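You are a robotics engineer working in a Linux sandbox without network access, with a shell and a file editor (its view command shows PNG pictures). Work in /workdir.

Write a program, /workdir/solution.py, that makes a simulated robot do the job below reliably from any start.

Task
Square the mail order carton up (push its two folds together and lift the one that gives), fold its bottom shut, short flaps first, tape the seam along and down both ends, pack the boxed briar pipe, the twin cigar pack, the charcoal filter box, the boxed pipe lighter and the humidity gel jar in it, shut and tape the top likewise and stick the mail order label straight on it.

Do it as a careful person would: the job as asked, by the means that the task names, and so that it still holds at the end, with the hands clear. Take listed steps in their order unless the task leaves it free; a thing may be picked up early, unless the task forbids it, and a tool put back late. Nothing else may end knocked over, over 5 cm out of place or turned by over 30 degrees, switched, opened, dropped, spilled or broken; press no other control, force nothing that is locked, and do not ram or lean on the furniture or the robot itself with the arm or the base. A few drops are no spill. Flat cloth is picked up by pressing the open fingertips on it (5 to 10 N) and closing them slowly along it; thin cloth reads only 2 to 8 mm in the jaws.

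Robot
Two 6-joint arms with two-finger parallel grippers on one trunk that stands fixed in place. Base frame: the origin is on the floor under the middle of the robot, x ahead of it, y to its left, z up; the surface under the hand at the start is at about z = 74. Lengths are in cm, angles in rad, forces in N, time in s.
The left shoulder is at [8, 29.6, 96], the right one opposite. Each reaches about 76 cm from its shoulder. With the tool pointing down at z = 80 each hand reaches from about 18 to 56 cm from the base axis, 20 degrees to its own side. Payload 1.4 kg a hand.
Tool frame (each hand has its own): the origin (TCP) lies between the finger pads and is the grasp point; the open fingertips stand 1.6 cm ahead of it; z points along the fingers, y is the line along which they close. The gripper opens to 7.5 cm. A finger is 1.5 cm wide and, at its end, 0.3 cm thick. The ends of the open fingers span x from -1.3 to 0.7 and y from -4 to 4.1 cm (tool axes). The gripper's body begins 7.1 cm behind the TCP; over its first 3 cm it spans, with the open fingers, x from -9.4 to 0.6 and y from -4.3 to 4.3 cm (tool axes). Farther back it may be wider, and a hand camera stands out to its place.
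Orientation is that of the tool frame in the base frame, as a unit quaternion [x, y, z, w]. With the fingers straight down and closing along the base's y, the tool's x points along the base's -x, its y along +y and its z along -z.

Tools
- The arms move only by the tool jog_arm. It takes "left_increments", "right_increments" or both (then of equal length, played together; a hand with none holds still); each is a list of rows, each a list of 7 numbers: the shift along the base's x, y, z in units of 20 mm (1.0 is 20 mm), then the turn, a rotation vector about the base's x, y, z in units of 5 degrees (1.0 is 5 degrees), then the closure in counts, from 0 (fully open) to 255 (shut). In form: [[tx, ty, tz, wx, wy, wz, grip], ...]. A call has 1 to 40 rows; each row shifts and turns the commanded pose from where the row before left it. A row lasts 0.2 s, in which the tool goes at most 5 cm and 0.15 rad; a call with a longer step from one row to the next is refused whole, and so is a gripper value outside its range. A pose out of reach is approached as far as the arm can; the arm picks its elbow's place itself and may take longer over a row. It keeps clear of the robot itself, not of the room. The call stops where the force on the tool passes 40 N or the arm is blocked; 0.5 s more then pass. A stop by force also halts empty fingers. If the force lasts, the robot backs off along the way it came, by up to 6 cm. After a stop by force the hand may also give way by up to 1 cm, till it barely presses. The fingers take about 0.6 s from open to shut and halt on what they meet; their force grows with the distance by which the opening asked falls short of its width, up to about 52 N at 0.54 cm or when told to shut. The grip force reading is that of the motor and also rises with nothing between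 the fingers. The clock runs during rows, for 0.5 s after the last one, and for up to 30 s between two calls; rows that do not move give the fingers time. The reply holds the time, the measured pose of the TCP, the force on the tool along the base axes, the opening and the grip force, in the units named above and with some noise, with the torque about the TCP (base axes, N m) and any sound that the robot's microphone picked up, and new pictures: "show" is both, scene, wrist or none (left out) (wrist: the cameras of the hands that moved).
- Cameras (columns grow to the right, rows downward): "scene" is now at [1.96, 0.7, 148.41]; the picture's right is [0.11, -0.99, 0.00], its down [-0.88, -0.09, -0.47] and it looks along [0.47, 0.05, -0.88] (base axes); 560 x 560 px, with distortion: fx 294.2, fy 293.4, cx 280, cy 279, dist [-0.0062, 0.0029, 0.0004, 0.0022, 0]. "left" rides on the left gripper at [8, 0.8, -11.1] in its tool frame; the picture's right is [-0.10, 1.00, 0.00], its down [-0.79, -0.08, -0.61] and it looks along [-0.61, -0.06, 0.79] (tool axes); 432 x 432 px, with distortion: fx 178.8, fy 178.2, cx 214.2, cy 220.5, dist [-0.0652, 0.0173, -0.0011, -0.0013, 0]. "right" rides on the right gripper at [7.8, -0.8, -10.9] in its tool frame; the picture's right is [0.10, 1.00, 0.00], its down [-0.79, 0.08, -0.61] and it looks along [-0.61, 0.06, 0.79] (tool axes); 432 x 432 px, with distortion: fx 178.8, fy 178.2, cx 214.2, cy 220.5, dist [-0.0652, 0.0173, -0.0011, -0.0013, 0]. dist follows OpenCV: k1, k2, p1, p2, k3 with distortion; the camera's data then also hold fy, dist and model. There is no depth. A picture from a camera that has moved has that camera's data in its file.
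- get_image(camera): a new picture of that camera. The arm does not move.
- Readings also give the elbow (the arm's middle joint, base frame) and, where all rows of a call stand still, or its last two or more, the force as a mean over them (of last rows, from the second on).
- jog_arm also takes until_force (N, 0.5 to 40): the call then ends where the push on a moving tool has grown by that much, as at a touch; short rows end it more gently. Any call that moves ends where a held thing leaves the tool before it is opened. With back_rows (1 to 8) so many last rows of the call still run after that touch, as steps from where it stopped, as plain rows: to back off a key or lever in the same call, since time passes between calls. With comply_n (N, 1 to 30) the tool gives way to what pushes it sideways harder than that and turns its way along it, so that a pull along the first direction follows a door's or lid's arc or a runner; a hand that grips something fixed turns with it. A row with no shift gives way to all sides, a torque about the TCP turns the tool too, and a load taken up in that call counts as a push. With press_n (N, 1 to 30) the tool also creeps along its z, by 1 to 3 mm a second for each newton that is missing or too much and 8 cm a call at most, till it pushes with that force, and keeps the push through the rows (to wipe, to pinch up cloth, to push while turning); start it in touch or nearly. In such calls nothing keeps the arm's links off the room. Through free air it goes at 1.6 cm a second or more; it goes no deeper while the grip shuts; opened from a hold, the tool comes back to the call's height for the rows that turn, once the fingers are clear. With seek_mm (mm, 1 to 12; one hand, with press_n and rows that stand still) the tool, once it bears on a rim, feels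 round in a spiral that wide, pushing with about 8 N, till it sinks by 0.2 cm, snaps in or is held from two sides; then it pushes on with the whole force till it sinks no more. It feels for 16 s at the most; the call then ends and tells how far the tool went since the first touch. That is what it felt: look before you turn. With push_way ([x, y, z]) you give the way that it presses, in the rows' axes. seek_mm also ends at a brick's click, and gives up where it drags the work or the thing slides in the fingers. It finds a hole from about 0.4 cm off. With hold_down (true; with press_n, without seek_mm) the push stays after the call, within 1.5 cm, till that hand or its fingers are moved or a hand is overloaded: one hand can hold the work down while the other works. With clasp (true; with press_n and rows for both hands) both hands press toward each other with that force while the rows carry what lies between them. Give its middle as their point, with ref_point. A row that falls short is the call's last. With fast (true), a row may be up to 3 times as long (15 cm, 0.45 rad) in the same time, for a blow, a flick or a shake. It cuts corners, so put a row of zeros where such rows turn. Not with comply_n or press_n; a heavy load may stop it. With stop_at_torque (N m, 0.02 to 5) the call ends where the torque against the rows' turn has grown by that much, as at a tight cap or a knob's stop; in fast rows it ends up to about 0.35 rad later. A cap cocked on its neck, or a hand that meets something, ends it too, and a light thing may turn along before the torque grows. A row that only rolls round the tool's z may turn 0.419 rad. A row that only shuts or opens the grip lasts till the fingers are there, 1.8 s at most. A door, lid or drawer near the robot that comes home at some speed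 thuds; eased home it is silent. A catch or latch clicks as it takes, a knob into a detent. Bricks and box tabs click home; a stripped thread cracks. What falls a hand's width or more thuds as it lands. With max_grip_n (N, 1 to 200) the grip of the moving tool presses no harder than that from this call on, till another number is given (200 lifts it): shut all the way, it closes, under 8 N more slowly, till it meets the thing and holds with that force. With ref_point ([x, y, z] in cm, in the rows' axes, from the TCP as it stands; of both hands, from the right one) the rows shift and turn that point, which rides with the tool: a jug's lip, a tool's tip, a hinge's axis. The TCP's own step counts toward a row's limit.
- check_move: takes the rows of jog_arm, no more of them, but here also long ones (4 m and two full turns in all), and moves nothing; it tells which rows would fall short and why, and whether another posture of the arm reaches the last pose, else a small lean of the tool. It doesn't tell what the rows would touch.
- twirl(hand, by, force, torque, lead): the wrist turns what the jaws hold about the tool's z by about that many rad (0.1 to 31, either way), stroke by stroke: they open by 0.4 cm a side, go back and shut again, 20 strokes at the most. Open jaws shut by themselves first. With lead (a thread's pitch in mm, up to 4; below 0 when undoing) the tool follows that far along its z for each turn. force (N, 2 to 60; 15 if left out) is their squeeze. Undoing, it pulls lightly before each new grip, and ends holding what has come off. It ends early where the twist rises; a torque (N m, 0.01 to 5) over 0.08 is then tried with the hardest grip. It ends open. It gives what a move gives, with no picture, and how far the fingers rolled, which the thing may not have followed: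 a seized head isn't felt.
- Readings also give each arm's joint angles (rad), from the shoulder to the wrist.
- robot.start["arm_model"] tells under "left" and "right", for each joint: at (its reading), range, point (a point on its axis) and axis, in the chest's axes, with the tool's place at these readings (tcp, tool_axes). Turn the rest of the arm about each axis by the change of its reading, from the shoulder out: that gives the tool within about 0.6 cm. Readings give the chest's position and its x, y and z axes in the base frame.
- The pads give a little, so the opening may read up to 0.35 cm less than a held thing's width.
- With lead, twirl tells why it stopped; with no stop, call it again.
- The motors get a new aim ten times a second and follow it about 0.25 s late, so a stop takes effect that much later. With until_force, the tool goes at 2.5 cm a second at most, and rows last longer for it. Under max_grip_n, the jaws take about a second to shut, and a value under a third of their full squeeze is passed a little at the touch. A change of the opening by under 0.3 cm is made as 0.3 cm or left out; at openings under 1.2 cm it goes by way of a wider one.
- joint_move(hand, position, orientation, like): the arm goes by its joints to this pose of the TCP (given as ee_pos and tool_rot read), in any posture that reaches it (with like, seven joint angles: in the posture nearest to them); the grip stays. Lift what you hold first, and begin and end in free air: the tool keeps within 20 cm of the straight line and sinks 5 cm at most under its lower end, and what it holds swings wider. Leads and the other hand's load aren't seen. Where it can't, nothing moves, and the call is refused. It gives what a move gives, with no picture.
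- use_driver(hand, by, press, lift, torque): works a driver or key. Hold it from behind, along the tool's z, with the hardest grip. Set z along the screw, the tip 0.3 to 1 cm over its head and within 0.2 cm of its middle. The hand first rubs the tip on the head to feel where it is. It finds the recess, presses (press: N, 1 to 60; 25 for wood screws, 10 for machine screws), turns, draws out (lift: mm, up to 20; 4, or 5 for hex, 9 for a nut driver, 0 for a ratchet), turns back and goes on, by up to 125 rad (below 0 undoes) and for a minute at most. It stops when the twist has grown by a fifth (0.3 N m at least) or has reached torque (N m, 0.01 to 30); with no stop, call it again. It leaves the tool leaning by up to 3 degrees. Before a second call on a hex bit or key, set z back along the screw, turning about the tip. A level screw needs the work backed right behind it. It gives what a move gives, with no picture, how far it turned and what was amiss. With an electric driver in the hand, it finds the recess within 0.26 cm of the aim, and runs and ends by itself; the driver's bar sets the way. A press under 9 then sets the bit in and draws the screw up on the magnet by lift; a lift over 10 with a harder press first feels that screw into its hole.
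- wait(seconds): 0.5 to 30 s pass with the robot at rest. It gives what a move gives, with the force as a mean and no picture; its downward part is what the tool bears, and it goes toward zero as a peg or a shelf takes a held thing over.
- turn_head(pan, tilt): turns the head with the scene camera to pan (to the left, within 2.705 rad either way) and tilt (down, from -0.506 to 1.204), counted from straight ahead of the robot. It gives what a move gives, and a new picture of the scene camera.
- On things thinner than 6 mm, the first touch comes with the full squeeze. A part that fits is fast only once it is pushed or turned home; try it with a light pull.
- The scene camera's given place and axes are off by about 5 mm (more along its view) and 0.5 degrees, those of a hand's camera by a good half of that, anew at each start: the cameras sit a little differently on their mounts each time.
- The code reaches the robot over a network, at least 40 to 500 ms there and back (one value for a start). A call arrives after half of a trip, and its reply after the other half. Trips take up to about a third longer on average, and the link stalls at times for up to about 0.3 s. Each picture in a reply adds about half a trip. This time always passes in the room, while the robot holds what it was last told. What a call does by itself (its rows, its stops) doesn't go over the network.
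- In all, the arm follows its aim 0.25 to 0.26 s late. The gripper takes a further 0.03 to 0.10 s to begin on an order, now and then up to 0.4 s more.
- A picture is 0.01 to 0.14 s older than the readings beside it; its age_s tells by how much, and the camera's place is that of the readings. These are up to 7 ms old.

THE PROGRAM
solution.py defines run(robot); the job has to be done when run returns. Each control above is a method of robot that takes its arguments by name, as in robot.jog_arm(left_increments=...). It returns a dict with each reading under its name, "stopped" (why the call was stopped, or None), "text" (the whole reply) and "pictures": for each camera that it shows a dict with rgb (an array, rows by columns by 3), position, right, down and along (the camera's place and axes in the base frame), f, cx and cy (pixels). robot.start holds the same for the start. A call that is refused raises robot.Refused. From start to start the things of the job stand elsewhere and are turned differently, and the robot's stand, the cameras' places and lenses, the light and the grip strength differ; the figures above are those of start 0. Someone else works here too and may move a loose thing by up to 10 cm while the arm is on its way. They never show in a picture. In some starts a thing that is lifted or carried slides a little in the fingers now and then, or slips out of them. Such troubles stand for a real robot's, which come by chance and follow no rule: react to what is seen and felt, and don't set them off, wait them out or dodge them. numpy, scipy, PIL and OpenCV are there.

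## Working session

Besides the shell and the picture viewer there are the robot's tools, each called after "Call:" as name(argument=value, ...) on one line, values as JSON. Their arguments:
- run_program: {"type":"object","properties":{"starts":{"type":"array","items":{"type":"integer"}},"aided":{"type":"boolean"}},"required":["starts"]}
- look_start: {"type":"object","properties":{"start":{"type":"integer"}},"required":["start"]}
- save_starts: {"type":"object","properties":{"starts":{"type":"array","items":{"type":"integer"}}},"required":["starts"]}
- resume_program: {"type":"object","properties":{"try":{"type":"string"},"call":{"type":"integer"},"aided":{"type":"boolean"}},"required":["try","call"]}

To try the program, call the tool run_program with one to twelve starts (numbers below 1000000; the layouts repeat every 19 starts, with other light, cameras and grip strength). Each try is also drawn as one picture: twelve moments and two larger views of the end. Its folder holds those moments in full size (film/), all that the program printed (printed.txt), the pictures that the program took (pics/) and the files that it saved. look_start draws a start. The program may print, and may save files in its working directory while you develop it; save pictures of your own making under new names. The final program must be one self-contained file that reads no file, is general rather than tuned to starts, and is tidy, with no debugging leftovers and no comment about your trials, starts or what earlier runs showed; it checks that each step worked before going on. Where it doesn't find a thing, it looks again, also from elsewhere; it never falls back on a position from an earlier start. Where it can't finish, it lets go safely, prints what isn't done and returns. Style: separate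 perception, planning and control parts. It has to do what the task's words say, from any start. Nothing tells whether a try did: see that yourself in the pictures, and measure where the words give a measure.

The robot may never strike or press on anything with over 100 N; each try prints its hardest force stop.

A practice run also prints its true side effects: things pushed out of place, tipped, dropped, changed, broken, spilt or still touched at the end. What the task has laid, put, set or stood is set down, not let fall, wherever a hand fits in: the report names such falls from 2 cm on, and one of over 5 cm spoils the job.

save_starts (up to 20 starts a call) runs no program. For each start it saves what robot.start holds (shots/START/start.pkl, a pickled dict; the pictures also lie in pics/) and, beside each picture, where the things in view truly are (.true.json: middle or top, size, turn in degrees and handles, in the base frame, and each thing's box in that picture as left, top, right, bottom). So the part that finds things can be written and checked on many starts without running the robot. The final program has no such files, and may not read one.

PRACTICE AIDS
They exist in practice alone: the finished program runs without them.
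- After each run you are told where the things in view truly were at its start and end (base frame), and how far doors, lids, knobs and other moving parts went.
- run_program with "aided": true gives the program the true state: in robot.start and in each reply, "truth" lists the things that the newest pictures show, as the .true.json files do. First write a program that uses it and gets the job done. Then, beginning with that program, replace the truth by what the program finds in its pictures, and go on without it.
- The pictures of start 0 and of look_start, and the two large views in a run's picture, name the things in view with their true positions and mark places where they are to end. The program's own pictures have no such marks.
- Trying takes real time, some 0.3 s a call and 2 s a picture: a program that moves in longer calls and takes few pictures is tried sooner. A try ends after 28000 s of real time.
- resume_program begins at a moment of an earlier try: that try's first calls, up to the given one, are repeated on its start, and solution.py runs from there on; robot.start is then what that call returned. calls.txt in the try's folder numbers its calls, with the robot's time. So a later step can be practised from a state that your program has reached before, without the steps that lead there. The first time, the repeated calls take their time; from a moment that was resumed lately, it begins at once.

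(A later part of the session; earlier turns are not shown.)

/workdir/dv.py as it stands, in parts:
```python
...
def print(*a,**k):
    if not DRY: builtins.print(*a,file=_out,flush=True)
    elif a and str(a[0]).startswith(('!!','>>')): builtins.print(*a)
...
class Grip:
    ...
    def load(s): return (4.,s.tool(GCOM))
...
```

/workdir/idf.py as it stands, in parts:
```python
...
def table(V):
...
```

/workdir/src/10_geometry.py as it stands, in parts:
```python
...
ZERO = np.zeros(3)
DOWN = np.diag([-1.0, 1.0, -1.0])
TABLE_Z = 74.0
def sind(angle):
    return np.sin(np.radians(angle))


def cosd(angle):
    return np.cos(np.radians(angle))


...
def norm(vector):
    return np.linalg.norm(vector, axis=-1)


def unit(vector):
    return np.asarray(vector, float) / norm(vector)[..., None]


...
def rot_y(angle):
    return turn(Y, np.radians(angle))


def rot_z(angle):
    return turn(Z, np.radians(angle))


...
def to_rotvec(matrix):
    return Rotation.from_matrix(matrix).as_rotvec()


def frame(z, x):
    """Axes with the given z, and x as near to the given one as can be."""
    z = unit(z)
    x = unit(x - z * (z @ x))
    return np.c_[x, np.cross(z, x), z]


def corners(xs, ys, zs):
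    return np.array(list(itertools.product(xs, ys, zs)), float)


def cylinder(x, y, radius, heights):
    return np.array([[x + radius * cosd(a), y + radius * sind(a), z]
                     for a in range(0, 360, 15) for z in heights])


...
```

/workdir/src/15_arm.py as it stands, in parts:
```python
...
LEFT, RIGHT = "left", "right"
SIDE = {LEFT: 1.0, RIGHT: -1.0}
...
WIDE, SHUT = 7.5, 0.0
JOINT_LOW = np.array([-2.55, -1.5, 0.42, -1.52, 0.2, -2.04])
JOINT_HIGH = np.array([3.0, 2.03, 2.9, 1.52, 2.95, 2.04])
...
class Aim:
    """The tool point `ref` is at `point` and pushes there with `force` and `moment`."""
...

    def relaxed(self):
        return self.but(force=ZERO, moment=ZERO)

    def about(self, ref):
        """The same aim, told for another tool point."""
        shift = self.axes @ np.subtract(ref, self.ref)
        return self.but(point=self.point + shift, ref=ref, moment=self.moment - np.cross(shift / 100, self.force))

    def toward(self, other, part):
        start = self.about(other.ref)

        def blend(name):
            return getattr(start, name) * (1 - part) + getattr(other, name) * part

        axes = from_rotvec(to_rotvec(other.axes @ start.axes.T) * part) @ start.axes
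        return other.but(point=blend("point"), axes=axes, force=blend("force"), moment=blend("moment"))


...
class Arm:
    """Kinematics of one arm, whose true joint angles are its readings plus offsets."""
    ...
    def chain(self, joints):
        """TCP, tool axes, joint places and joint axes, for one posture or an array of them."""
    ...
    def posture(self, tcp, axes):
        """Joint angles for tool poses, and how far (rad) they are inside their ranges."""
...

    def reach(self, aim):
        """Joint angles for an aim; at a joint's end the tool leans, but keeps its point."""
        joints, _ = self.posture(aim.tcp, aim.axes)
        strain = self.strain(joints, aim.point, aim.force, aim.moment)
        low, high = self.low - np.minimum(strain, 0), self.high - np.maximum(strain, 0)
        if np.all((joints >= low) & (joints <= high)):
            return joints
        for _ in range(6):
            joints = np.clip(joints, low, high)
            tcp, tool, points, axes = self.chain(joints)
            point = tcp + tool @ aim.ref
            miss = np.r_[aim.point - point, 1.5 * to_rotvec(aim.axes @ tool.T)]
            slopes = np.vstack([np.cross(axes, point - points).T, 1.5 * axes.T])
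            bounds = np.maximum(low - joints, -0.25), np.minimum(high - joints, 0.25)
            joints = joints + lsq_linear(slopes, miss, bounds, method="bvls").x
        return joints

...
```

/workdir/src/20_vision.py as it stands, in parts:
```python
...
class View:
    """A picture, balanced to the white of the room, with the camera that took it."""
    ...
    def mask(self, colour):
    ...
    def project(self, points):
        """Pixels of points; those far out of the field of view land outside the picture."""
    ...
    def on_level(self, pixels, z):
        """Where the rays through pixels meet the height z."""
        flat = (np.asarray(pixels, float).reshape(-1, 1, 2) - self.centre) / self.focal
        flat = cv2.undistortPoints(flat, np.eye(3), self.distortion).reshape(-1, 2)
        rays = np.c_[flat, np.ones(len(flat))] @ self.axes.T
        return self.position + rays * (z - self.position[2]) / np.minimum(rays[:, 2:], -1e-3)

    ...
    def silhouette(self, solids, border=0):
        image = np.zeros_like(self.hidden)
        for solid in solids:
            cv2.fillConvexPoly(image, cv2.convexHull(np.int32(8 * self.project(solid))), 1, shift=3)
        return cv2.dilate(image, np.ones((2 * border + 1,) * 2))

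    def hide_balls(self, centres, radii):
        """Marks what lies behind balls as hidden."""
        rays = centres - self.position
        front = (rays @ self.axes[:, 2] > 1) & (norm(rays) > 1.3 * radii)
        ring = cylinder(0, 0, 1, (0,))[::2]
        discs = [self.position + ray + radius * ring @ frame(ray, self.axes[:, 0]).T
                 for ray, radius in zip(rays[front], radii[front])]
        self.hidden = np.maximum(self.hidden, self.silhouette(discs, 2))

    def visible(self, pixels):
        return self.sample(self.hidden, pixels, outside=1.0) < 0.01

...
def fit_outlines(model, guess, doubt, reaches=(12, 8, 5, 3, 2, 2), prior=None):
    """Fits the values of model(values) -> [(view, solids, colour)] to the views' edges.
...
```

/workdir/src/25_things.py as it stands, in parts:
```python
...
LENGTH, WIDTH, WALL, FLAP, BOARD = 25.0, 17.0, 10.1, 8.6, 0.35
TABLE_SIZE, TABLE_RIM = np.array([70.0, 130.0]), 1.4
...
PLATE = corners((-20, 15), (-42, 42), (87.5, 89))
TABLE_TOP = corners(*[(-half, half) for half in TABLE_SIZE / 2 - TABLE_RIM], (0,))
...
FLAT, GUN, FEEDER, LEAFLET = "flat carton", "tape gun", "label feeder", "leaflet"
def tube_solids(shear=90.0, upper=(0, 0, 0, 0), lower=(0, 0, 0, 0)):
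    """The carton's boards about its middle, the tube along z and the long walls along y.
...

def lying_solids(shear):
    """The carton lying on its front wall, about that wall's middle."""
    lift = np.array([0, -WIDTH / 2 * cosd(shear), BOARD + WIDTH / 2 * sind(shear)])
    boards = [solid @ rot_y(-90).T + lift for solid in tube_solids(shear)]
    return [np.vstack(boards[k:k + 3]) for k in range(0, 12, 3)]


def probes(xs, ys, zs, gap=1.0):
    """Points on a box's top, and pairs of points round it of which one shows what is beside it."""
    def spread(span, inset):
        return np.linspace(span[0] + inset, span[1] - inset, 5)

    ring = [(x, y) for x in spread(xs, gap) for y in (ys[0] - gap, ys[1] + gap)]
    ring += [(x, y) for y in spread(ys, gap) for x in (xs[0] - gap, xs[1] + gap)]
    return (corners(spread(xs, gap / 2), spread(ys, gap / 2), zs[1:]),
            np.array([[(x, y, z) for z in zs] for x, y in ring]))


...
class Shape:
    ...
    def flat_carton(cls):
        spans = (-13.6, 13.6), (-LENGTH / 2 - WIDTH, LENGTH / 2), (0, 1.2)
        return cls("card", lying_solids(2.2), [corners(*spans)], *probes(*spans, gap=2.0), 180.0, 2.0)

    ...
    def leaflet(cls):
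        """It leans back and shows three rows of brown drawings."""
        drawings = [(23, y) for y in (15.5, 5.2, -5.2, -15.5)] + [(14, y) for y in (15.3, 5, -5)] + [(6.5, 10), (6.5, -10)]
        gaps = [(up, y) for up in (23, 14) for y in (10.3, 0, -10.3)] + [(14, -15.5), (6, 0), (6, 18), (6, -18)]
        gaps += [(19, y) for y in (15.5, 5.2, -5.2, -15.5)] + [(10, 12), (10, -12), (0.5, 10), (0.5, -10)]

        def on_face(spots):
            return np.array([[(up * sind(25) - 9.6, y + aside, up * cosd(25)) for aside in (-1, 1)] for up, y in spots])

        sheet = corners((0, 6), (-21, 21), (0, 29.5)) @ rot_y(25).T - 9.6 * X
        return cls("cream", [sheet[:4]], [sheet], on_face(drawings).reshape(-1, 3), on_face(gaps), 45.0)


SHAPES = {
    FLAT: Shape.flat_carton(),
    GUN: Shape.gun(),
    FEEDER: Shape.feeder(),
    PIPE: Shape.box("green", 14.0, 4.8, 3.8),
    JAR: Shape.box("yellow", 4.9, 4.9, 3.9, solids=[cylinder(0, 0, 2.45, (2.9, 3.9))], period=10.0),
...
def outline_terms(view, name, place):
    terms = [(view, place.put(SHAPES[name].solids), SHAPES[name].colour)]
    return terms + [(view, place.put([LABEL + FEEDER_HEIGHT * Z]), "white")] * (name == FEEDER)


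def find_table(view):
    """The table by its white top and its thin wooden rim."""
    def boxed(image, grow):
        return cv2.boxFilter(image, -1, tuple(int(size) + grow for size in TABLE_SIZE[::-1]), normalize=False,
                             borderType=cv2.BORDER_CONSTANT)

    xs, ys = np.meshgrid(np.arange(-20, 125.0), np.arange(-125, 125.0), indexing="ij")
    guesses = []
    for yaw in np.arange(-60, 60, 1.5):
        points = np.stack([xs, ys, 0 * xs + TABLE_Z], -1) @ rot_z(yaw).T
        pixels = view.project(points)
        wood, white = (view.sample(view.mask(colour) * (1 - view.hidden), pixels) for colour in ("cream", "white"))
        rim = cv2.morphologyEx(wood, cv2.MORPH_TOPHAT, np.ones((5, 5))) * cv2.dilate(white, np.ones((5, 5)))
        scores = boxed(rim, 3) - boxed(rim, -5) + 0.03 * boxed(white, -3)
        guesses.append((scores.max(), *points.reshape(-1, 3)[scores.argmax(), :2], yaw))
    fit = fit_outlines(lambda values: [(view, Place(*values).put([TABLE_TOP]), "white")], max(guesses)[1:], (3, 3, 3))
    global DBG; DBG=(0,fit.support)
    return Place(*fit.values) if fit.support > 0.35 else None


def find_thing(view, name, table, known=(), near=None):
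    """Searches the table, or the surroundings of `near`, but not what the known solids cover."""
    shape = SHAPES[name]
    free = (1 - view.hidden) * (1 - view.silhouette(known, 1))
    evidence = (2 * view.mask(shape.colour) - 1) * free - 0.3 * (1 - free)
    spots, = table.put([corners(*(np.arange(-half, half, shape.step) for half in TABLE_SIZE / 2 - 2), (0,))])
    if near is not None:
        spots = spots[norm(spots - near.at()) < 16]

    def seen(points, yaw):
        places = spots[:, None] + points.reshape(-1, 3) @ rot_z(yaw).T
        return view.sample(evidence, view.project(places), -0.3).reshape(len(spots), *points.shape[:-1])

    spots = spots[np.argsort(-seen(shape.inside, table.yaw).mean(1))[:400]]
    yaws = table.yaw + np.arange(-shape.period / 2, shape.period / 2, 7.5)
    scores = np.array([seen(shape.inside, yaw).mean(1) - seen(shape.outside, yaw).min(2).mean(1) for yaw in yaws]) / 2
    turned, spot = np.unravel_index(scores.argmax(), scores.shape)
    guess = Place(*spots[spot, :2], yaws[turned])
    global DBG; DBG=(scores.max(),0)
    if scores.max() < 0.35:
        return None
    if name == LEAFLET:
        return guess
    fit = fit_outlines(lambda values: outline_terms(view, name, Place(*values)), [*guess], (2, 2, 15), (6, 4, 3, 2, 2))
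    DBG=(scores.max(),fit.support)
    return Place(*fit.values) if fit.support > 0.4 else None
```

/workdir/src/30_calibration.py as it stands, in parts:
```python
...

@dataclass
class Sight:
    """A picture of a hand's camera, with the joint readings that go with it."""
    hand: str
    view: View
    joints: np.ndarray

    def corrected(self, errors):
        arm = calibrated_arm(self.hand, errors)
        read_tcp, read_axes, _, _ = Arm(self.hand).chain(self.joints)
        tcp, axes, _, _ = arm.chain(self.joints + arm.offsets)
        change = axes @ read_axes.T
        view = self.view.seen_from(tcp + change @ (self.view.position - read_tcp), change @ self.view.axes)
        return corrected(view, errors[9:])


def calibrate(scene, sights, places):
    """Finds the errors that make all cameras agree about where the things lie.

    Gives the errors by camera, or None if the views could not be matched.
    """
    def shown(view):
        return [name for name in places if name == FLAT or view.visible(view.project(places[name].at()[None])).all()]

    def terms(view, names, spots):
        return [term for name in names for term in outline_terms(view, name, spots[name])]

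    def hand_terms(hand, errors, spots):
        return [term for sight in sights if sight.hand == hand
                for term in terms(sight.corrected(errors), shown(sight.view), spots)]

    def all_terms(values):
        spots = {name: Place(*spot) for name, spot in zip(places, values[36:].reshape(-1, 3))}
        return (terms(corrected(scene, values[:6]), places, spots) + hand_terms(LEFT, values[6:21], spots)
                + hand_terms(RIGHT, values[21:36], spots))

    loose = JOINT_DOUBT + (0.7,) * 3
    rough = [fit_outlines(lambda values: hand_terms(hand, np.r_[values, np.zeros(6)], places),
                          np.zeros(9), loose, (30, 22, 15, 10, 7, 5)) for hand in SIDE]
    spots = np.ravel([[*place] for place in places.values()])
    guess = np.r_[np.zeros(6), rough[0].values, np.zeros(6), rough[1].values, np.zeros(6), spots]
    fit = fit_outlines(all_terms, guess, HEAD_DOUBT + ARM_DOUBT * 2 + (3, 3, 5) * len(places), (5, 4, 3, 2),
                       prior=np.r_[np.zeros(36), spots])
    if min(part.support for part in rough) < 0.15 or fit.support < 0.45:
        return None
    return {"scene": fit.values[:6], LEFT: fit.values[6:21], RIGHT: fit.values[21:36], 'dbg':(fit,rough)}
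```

```bash
cd /workdir && python - <<'E'
s=open('src/10_geometry.py').read()
old=s[s.index('@dataclass\nclass Place'):]
new='''@dataclass
class Place:
    """A level frame: x ahead, y to the left, at the table's height unless told otherwise."""
    x: float
    y: float
    yaw: float
    z: float = TABLE_Z

    def __iter__(self):
        return iter((self.x, self.y, self.yaw))

    def at(self, ahead=0.0, left=0.0, up=0.0):
        return rot_z(self.yaw) @ (ahead, left, up) + (self.x, self.y, self.z)

    def sub(self, ahead=0.0, left=0.0, yaw=0.0, up=0.0):
        x, y, z = self.at(ahead, left, up)
        return Place(x, y, self.yaw + yaw, z)

    def local(self, points):
        return (points - self.at()) @ rot_z(self.yaw)

    def put(self, solids):
        rotation, origin = rot_z(self.yaw).T, self.at()
        return [solid @ rotation + origin for solid in solids]


def gaps(points, boxes):
    """Distance of points from the nearest of the boxes, which are given by their corners."""
    least = np.full(points.shape[:-1], 99.0)
    for box in boxes:
        edges = box[[4, 2, 1]] - box[0]
        beyond = np.abs((points - box.mean(0)) @ unit(edges).T) - norm(edges) / 2
        least = np.minimum(least, norm(np.maximum(beyond, 0)) + np.minimum(beyond.max(-1), 0))
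    return least


def filled(boxes, step=2.0):
    """Points that fill boxes."""
    def fill(box):
        edges = box[[4, 2, 1]] - box[0]
        return box[0] + corners(*(np.linspace(0, 1, int(size / step) + 2) for size in norm(edges))) @ edges

    return np.vstack([fill(box) for box in boxes])


'''
open('src/10_geometry.py','w').write(s.replace(old,new))
s=open('src/25_things.py').read()
s=s.replace('gaps = [','blanks = [').replace('gaps += [','blanks += [').replace('on_face(gaps)','on_face(blanks)')
old=s[s.index('def lying_solids'):s.index('def probes')]
new='''def lying_solids(shear, upper=(0, 0, 0, 0), lower=(0, 0, 0, 0)):
    """The carton lying on its near wall, about that wall's middle, its upper flaps toward -x."""
    lift = np.array([0, -WIDTH / 2 * cosd(shear), BOARD + WIDTH / 2 * sind(shear)])
    return [solid @ rot_y(-90).T + lift for solid in tube_solids(shear, upper, lower)]


'''
s=s.replace(old,new).replace('''        return cls("card", lying_solids(2.2), [corners''','''        sheets = list(np.reshape(lying_solids(2.2), (4, -1, 3)))
        return cls("card", sheets, [corners''')
old=s[s.index('    global DBG; DBG=(scores.max(),0)'):]
new='''    if scores.max() < 0.35:
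        return None
    return guess if name == LEAFLET else fit_thing([view], name, guess, known)


def fit_thing(views, name, guess, known=()):
    """The place of a thing that lies within about 2 cm of the guess."""
    views = [view.without(known) for view in views]
    fit = fit_outlines(lambda values: [term for view in views for term in outline_terms(view, name, Place(*values))],
                       [*guess], (2, 2, 15), (6, 4, 3, 2, 2))
    return Place(*fit.values) if fit.support > 0.45 and fit.spread[:2].max() < 0.6 else None


'''
s=s.replace(old,new).replace("    global DBG; DBG=(0,fit.support)\n","").replace("free = (1 - view.hidden) * (1 - view.silhouette(known, 1))","free = 1 - view.without(known).hidden")
open('src/25_things.py','w').write(s)
s=open('src/20_vision.py').read()
old=s[s.index('    def hide_balls'):s.index('    def visible')]
new='''    def without(self, solids, border=0):
        """The view with all that lies behind the solids marked as hidden."""
        other = copy.copy(self)
        other.hidden = np.maximum(self.hidden, self.silhouette(solids, border))
        return other

    def without_balls(self, centres, radii):
        rays = centres - self.position
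        front = (rays @ self.axes[:, 2] > 1) & (norm(rays) > 1.3 * radii)
        ring = cylinder(0, 0, 1, (0,))[::2]
        return self.without([self.position + ray + radius * ring @ frame(ray, self.axes[:, 0]).T
                             for ray, radius in zip(rays[front], radii[front])], 2)

'''
open('src/20_vision.py','w').write(s.replace(old,new))
s=open('src/30_calibration.py').read().replace(", 'dbg':(fit,rough)}","}"); open('src/30_calibration.py','w').write(s)
s=open('src/15_arm.py').read()
s=s.replace('''    def relaxed(self):''','''    def put(self, place):
        """The aim in the base frame, if it is told in that of a place."""
        rotation = rot_z(place.yaw)
        return self.but(point=place.at(*self.point), axes=rotation @ self.axes,
                        force=rotation @ self.force, moment=rotation @ self.moment)

    def relaxed(self):''')
s=s.replace('''    def reach(self, aim):
        """Joint angles for an aim; at a joint's end the tool leans, but keeps its point."""
        joints, _ = self.posture(aim.tcp, aim.axes)
''','''    def reach(self, aim):
        """Joint angles for an aim; at a joint's end the tool leans, but keeps its point."""
        joints, _ = self.posture(aim.tcp, aim.axes)
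''')
open('src/15_arm.py','w').write(s)
E
cat > src/35_world.py <<'E'
# ======================================================================================
# Perception: keeping track of the carton and the other things
# ======================================================================================

@dataclass
class Carton:
    """The opened carton. It stands or lies; `upper` are the flaps that point up or to the robot."""
    place: Place
    lying: bool = False
    shear: float = 90.0
    upper: tuple = (0, 0, 0, 0)
    lower: tuple = (0, 0, 0, 0)

    @property
    def height(self):
        return WALL + (FLAP if self.lower[1] < 45 else BOARD / 2)

    @property
    def rim(self):
        """The frame at the height of the upper hinges, in the middle of the carton once it is square."""
        return self.place.sub(WIDTH / 2 * (sind(self.shear) - 1), -WIDTH / 2 * cosd(self.shear), up=self.height)

    @property
    def solids(self):
        if self.lying:
            return self.place.put(lying_solids(self.shear, self.upper, self.lower))
        return self.place.sub(up=self.height - WALL / 2).put(tube_solids(self.shear, self.upper, self.lower))

    def but(self, **changes):
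        return replace(self, **changes)


def fit_carton(views, guess, loose):
    """Fits place and bends to the outline; `loose` is how far (degrees) the shear may be off."""
    def carton(values):
        sway = values[8] * np.array([1, 0, -1, 0])
        return guess.but(place=Place(*values[:3]), shear=values[3], upper=tuple(values[4:8]),
                         lower=tuple(guess.lower + sway))

    bends = [0.5 if bend > 87 else 6 for bend in guess.upper]
    fit = fit_outlines(lambda values: [(view, carton(values).solids, "card") for view in views],
                       [*guess.place, guess.shear, *guess.upper, 0], [2, 2, 6, loose, *bends, 3], (14, 10, 7, 5, 3, 2, 2))
    return fit.support, carton(fit.values)


def overlay_carton(view, guess, loose, table):
    """Shifts, turns and shears the guess until its silhouette covers the most card."""
    room = view.silhouette(table.put([np.vstack([TABLE_TOP, TABLE_TOP + 25 * Z])]))
    evidence = cv2.pyrDown((2 * view.mask("card") * room - 1) * (1 - view.hidden))
    middle = guess.place.at(up=guess.height / 2)
    pixel = view.project(middle)
    reach = int(7 * view.focal[0] / norm(middle - view.position))
    trials = []
    for turned, shear in itertools.product(range(-30, 31, 6), np.arange(-(loose // 5), loose // 5 + 1) * 10):
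        trial = guess.but(place=guess.place.sub(yaw=turned), shear=max(guess.shear + shear, 3))
        scores = cv2.matchTemplate(np.pad(evidence, reach), cv2.pyrDown(view.silhouette(trial.solids)), cv2.TM_CCORR)
        _, score, _, spot = cv2.minMaxLoc(scores)
        x, y, _ = view.on_level(pixel + 2 * (np.array(spot) - reach), middle[2])[0]
        trials.append((score, trial.but(place=Place(x, y, trial.place.yaw))))
    return max(trials, key=lambda trial: trial[0])[1]


class World:
    """Where the table, the carton and the other things were last seen."""

    def __init__(self):
        self.errors = {"scene": np.zeros(6), LEFT: np.zeros(15), RIGHT: np.zeros(15)}
        self.table = None
        self.carton = None
        self.places = {}

    def solids(self, but=None):
        solids = [solid for name, place in self.places.items() if name != but for solid in place.put(SHAPES[name].solids)]
        return solids + (self.carton.solids if self.carton else [])

    def bounds(self, but=()):
        return [box for name, place in self.places.items() if name not in but for box in place.put(SHAPES[name].bounds)]

    def obstacles(self, but=()):
        """The loose things, the robot's plate and whatever may stand beyond the table's edges."""
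        depth, width = TABLE_SIZE / 2 + 10
        walls = [corners((depth, depth + 30), (-width, width), (-74, 100))]
        walls += [corners((10 - depth, depth), (side * width, side * (width + 30)), (-74, 100)) for side in (1, -1)]
        return self.bounds(but) + self.table.put(walls) + [PLATE]

    def room_on_table(self, points):
        return (TABLE_SIZE / 2 - np.abs(self.table.local(points)[..., :2])).min(-1)

    def survey(self, scene, names):
        """Looks for things in the scene camera's view and tells which were not found."""
        self.table = self.table or find_table(scene)
        if self.table is None:
            return list(names)
        missing = []
        for name in names:
            search = functools.partial(find_thing, scene, name, self.table, self.solids(but=name))
            place = (name in self.places and search(self.places[name])) or search()
            if place:
                self.places[name] = place
            else:
                missing.append(name)
        return missing

    def confirm(self, views, name):
        """Refines the place of a thing and tells whether it still lies there."""
        place = fit_thing(views, name, self.places[name], self.solids(but=name))
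        self.places[name] = place or self.places[name]
        return place is not None

    def follow_carton(self, views, loose=1.0):
        """Refines the carton's place and shape, and tells whether it was found."""
        def unobstructed(view):
            clutter = view.silhouette(self.bounds(), 1) * (1 - view.silhouette(self.carton.solids, 2))
            other = copy.copy(view)
            other.hidden = np.maximum(view.hidden, clutter * cv2.dilate(view.mask("card"), np.ones((3, 3))))
            return other

        views = [unobstructed(view) for view in views]
        fits = [fit_carton(views, self.carton, loose)]
        if fits[0][0] < 0.75:
            fits.append(fit_carton(views, overlay_carton(views[0], self.carton, loose, self.table), loose))
        support, carton = max(fits, key=lambda fit: fit[0])
        if support > 0.45:
            self.carton = carton
        return support > 0.45


E
cat > src/60_control.py <<'E'
# ======================================================================================
# Control
# ======================================================================================

ROW_TIME, ROW_SHIFT, ROW_TURN, ROWS_PER_CALL = 0.2, 4.6, 0.14, 40
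FRICTION_LAG = np.radians([0.2, 0.47, 0.36, 0.26, 0.45, 0.3])
SAG = np.radians([0.0, 0.15, -0.24, 0.08, -0.04, 0.09])
HARDEST_GRIP = 200


class Trouble(Exception):
    """A step did not work."""


@dataclass
class Cargo:
    """What a hand carries, in tool axes."""
    balls: np.ndarray = ()
    weight: float = 0.0
    centre: np.ndarray = field(default_factory=ZERO.copy)

    @classmethod
    def of(cls, boxes, aim, weight, step=2.5):
        points = (filled(boxes, step) - aim.tcp) @ aim.axes
        return cls(np.c_[points, np.zeros(len(points))], weight, points.mean(0))


class Hand:
    """One soft arm: it pushes by being told to go beyond where it is meant to be."""

    def __init__(self, name, reply):
        self.name, self.arm, self.cargo = name, Arm(name), Cargo()
        self.read(reply)
        self.aim = Aim(ZERO, DOWN, self.width)
        self.give_in()

    def read(self, reply):
        self.readings = np.array(reply[self.name + "_joint angles"], float)[[0, 1, 3, 4, 5, 6]]
        self.width = reply[self.name + "_grip_width"]
        self.read_pose = (np.array(reply[self.name + "_ee_pos"], float),
                          Rotation.from_quat(reply[self.name + "_tool_rot"]).as_matrix())

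    def give_in(self):
        """Takes the measured pose as the aim, as the robot does after a stop."""
        self.aim, self.wanted = self.pose(), self.joints
        self.told, self.told_pose = self.readings, self.read_pose
        self.lag = self.trim = np.zeros(6)

    def recalibrate(self, arm):
        self.wanted = self.wanted + arm.offsets - self.arm.offsets
        self.arm = arm
        self.aim = self.pose(self.wanted)

    @property
    def joints(self):
        return self.readings + self.arm.offsets

    def pose(self, joints=None):
        tcp, axes, _, _ = self.arm.chain(self.joints if joints is None else joints)
        return Aim(tcp + axes @ self.aim.ref, axes, self.aim.opening, ref=self.aim.ref)

    @property
    def miss(self):
        return self.pose().point - self.aim.point

    def balls(self, loaded=True):
        return self.arm.balls(self.joints, self.width, self.cargo.balls if loaded else ())

    def order(self, joints, aim):
        """The joint readings to ask for, so that the arm gets to `joints` and pushes as aimed."""
        tcp, axes, _, _ = self.arm.chain(joints)
        strain = self.arm.strain(joints, aim.point, aim.force, aim.moment)
        strain = strain + self.arm.strain(joints, tcp + axes @ self.cargo.centre, self.cargo.weight * Z)
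        self.lag = np.clip(self.lag + 2 * (joints - self.wanted), -FRICTION_LAG, FRICTION_LAG)
        self.trim = self.trim * np.exp(-3 * np.abs(joints - self.wanted).max())
        self.wanted, self.aim = joints, aim
        order = joints + strain + self.lag + SAG + self.trim - self.arm.offsets
        return np.clip(order, JOINT_LOW - 0.02, JOINT_HIGH + 0.02)

    def rows_needed(self, order):
        tcps, axes, _, _ = Arm(self.name).chain(np.linspace(self.told, order, 9))
        shifts, turns = norm(np.diff(tcps, axis=0)), norm(to_rotvec(axes[1:] @ axes[:-1].swapaxes(1, 2)))
        return int(8 * max(shifts.max() / ROW_SHIFT, turns.max() / ROW_TURN)) + 1

    def rows(self, order, count):
        rows = []
        closure = int(round(255 * (1 - np.clip(self.aim.opening / WIDE, 0, 1))))
        for tcp, axes in zip(*Arm(self.name).chain(np.linspace(self.told, order, count + 1)[1:])[:2]):
            shift, turned = tcp - self.told_pose[0], np.degrees(to_rotvec(axes @ self.told_pose[1].T))
            rows.append([*(shift / 2).tolist(), *(turned / 5).tolist(), closure])
            self.told_pose = tcp, axes
        self.told = order
        return rows


class Body:
    """Moves the two arms and takes pictures."""

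    def __init__(self, robot):
        self.robot = robot
        self.hands = {name: Hand(name, robot.start) for name in SIDE}
        self.left, self.right = self.hands[LEFT], self.hands[RIGHT]
        self.heard = []

    def play(self, steps, **options):
        """Sends steps, each {hand: (joints, aim)}, as rows."""
        rows = {name: [] for name in steps[0]}
        for step in steps:
            orders = {name: self.hands[name].order(*step[name]) for name in rows}
            count = max(self.hands[name].rows_needed(orders[name]) for name in rows)
            for name in rows:
                rows[name] += self.hands[name].rows(orders[name], count)
        for first in range(0, max(map(len, rows.values())), ROWS_PER_CALL):
            increments = {name + "_increments": rows[name][first:first + ROWS_PER_CALL] for name in rows}
            self.take(self.robot.jog_arm(**increments, **options))

    def take(self, reply):
        self.heard += reply.get("heard") or []
        stop = reply["stopped"] or ("out of reach" in reply["text"] and "a pose was out of reach")
        for hand in self.hands.values():
            hand.read(reply)
            if stop:
                hand.give_in()
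        if stop:
            raise Trouble(stop)

    def move(self, left=None, right=None, speed=10.0, hold=0, **options):
        """Takes the hands in step through their aims, on straight lines."""
        ways = {name: way if isinstance(way, list) else [way] for name, way in ((LEFT, left), (RIGHT, right)) if way}
        starts = {name: self.hands[name].aim for name in ways}
        steps = []
        for k in range(max(map(len, ways.values()))):
            ends = {name: way[min(k, len(way) - 1)] for name, way in ways.items()}
            time = max(starts[name].time_to(ends[name], speed) for name in ways)
            for part in np.linspace(0, 1, int(time / ROW_TIME) + 2)[1:]:
                aims = {name: starts[name].toward(ends[name], part) for name in ways}
                steps.append({name: (self.hands[name].arm.reach(aim), aim) for name, aim in aims.items()})
            starts = ends
        self.play(steps + steps[-1:] * hold, **options)

    def swing(self, routes, opening=None, pace=1.0):
        """Takes hands through postures, {hand: [joints]}, on straight lines of their joints."""
        paths = {name: np.array([self.hands[name].wanted, *route]) for name, route in routes.items()}
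        lengths = {name: np.cumsum(np.r_[0, np.abs(np.diff(path, axis=0)).max(1) + 1e-6]) for name, path in paths.items()}
        count = int(max(length[-1] for length in lengths.values()) / (0.09 * pace)) + 1
        steps = []
        for part in np.cumsum(np.r_[0.25, 0.6, np.ones(count), 0.6, 0.25]) / (count + 1.7):
            step = {}
            for name, path in paths.items():
                joints = np.array([np.interp(part * lengths[name][-1], lengths[name], angles) for angles in path.T])
                aim = self.hands[name].pose(joints)
                step[name] = joints, aim if opening is None else aim.but(opening=opening)
            steps.append(step)
        self.play(steps)

    def settle(self, *names):
        """Takes out what friction has left between the aims and the measured poses."""
        for name in names:
            hand = self.hands[name]
            hand.trim = hand.trim + np.clip(hand.wanted - hand.joints, -0.015, 0.015)
        self.move(**{name: self.hands[name].aim for name in names})

    def grip(self, name, opening=SHUT, force=HARDEST_GRIP):
        """Shuts or opens the fingers and gives their opening."""
        self.move(**{name: self.hands[name].aim.but(opening=opening)}, hold=4, max_grip_n=force)
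        return self.hands[name].width

    def picture(self, camera):
        """A view in which all that the robot itself covers is marked as hidden."""
        view = View(self.robot.get_image(camera=camera)["pictures"][camera])
        for hand in self.hands.values():
            centres, radii = hand.balls(loaded=False)
            view = view.without_balls(centres, 1.15 * radii + 0.7)
        return view.without([PLATE], 3) if camera == "scene" else view


E
python - <<'E'
s=open('/workdir/src/15_arm.py').read()
s=s.replace('''    def toward(self, other, part):''','''    def time_to(self, other, speed):
        turned = np.degrees(norm(to_rotvec(other.axes @ self.axes.T)))
        return max(norm(self.about(other.ref).point - other.point) / speed, turned / 33, norm(other.force - self.force) / 20)

    def toward(self, other, part):''')
open('/workdir/src/15_arm.py','w').write(s)
import pickle
L=pickle.load(open('/workdir/runs/049_start9/log.pkl','rb'))
for d in L[126:136]: print(d['tag'],repr(d.get('heard')))
E
```

```text
ready None
near None
press None
top 'rip, rip'
top 'rip, rip, rip'
back None
top 'rip, rip, rip, rip, rip, rip'
edge None
wall 'rip'
down 'rip'
```

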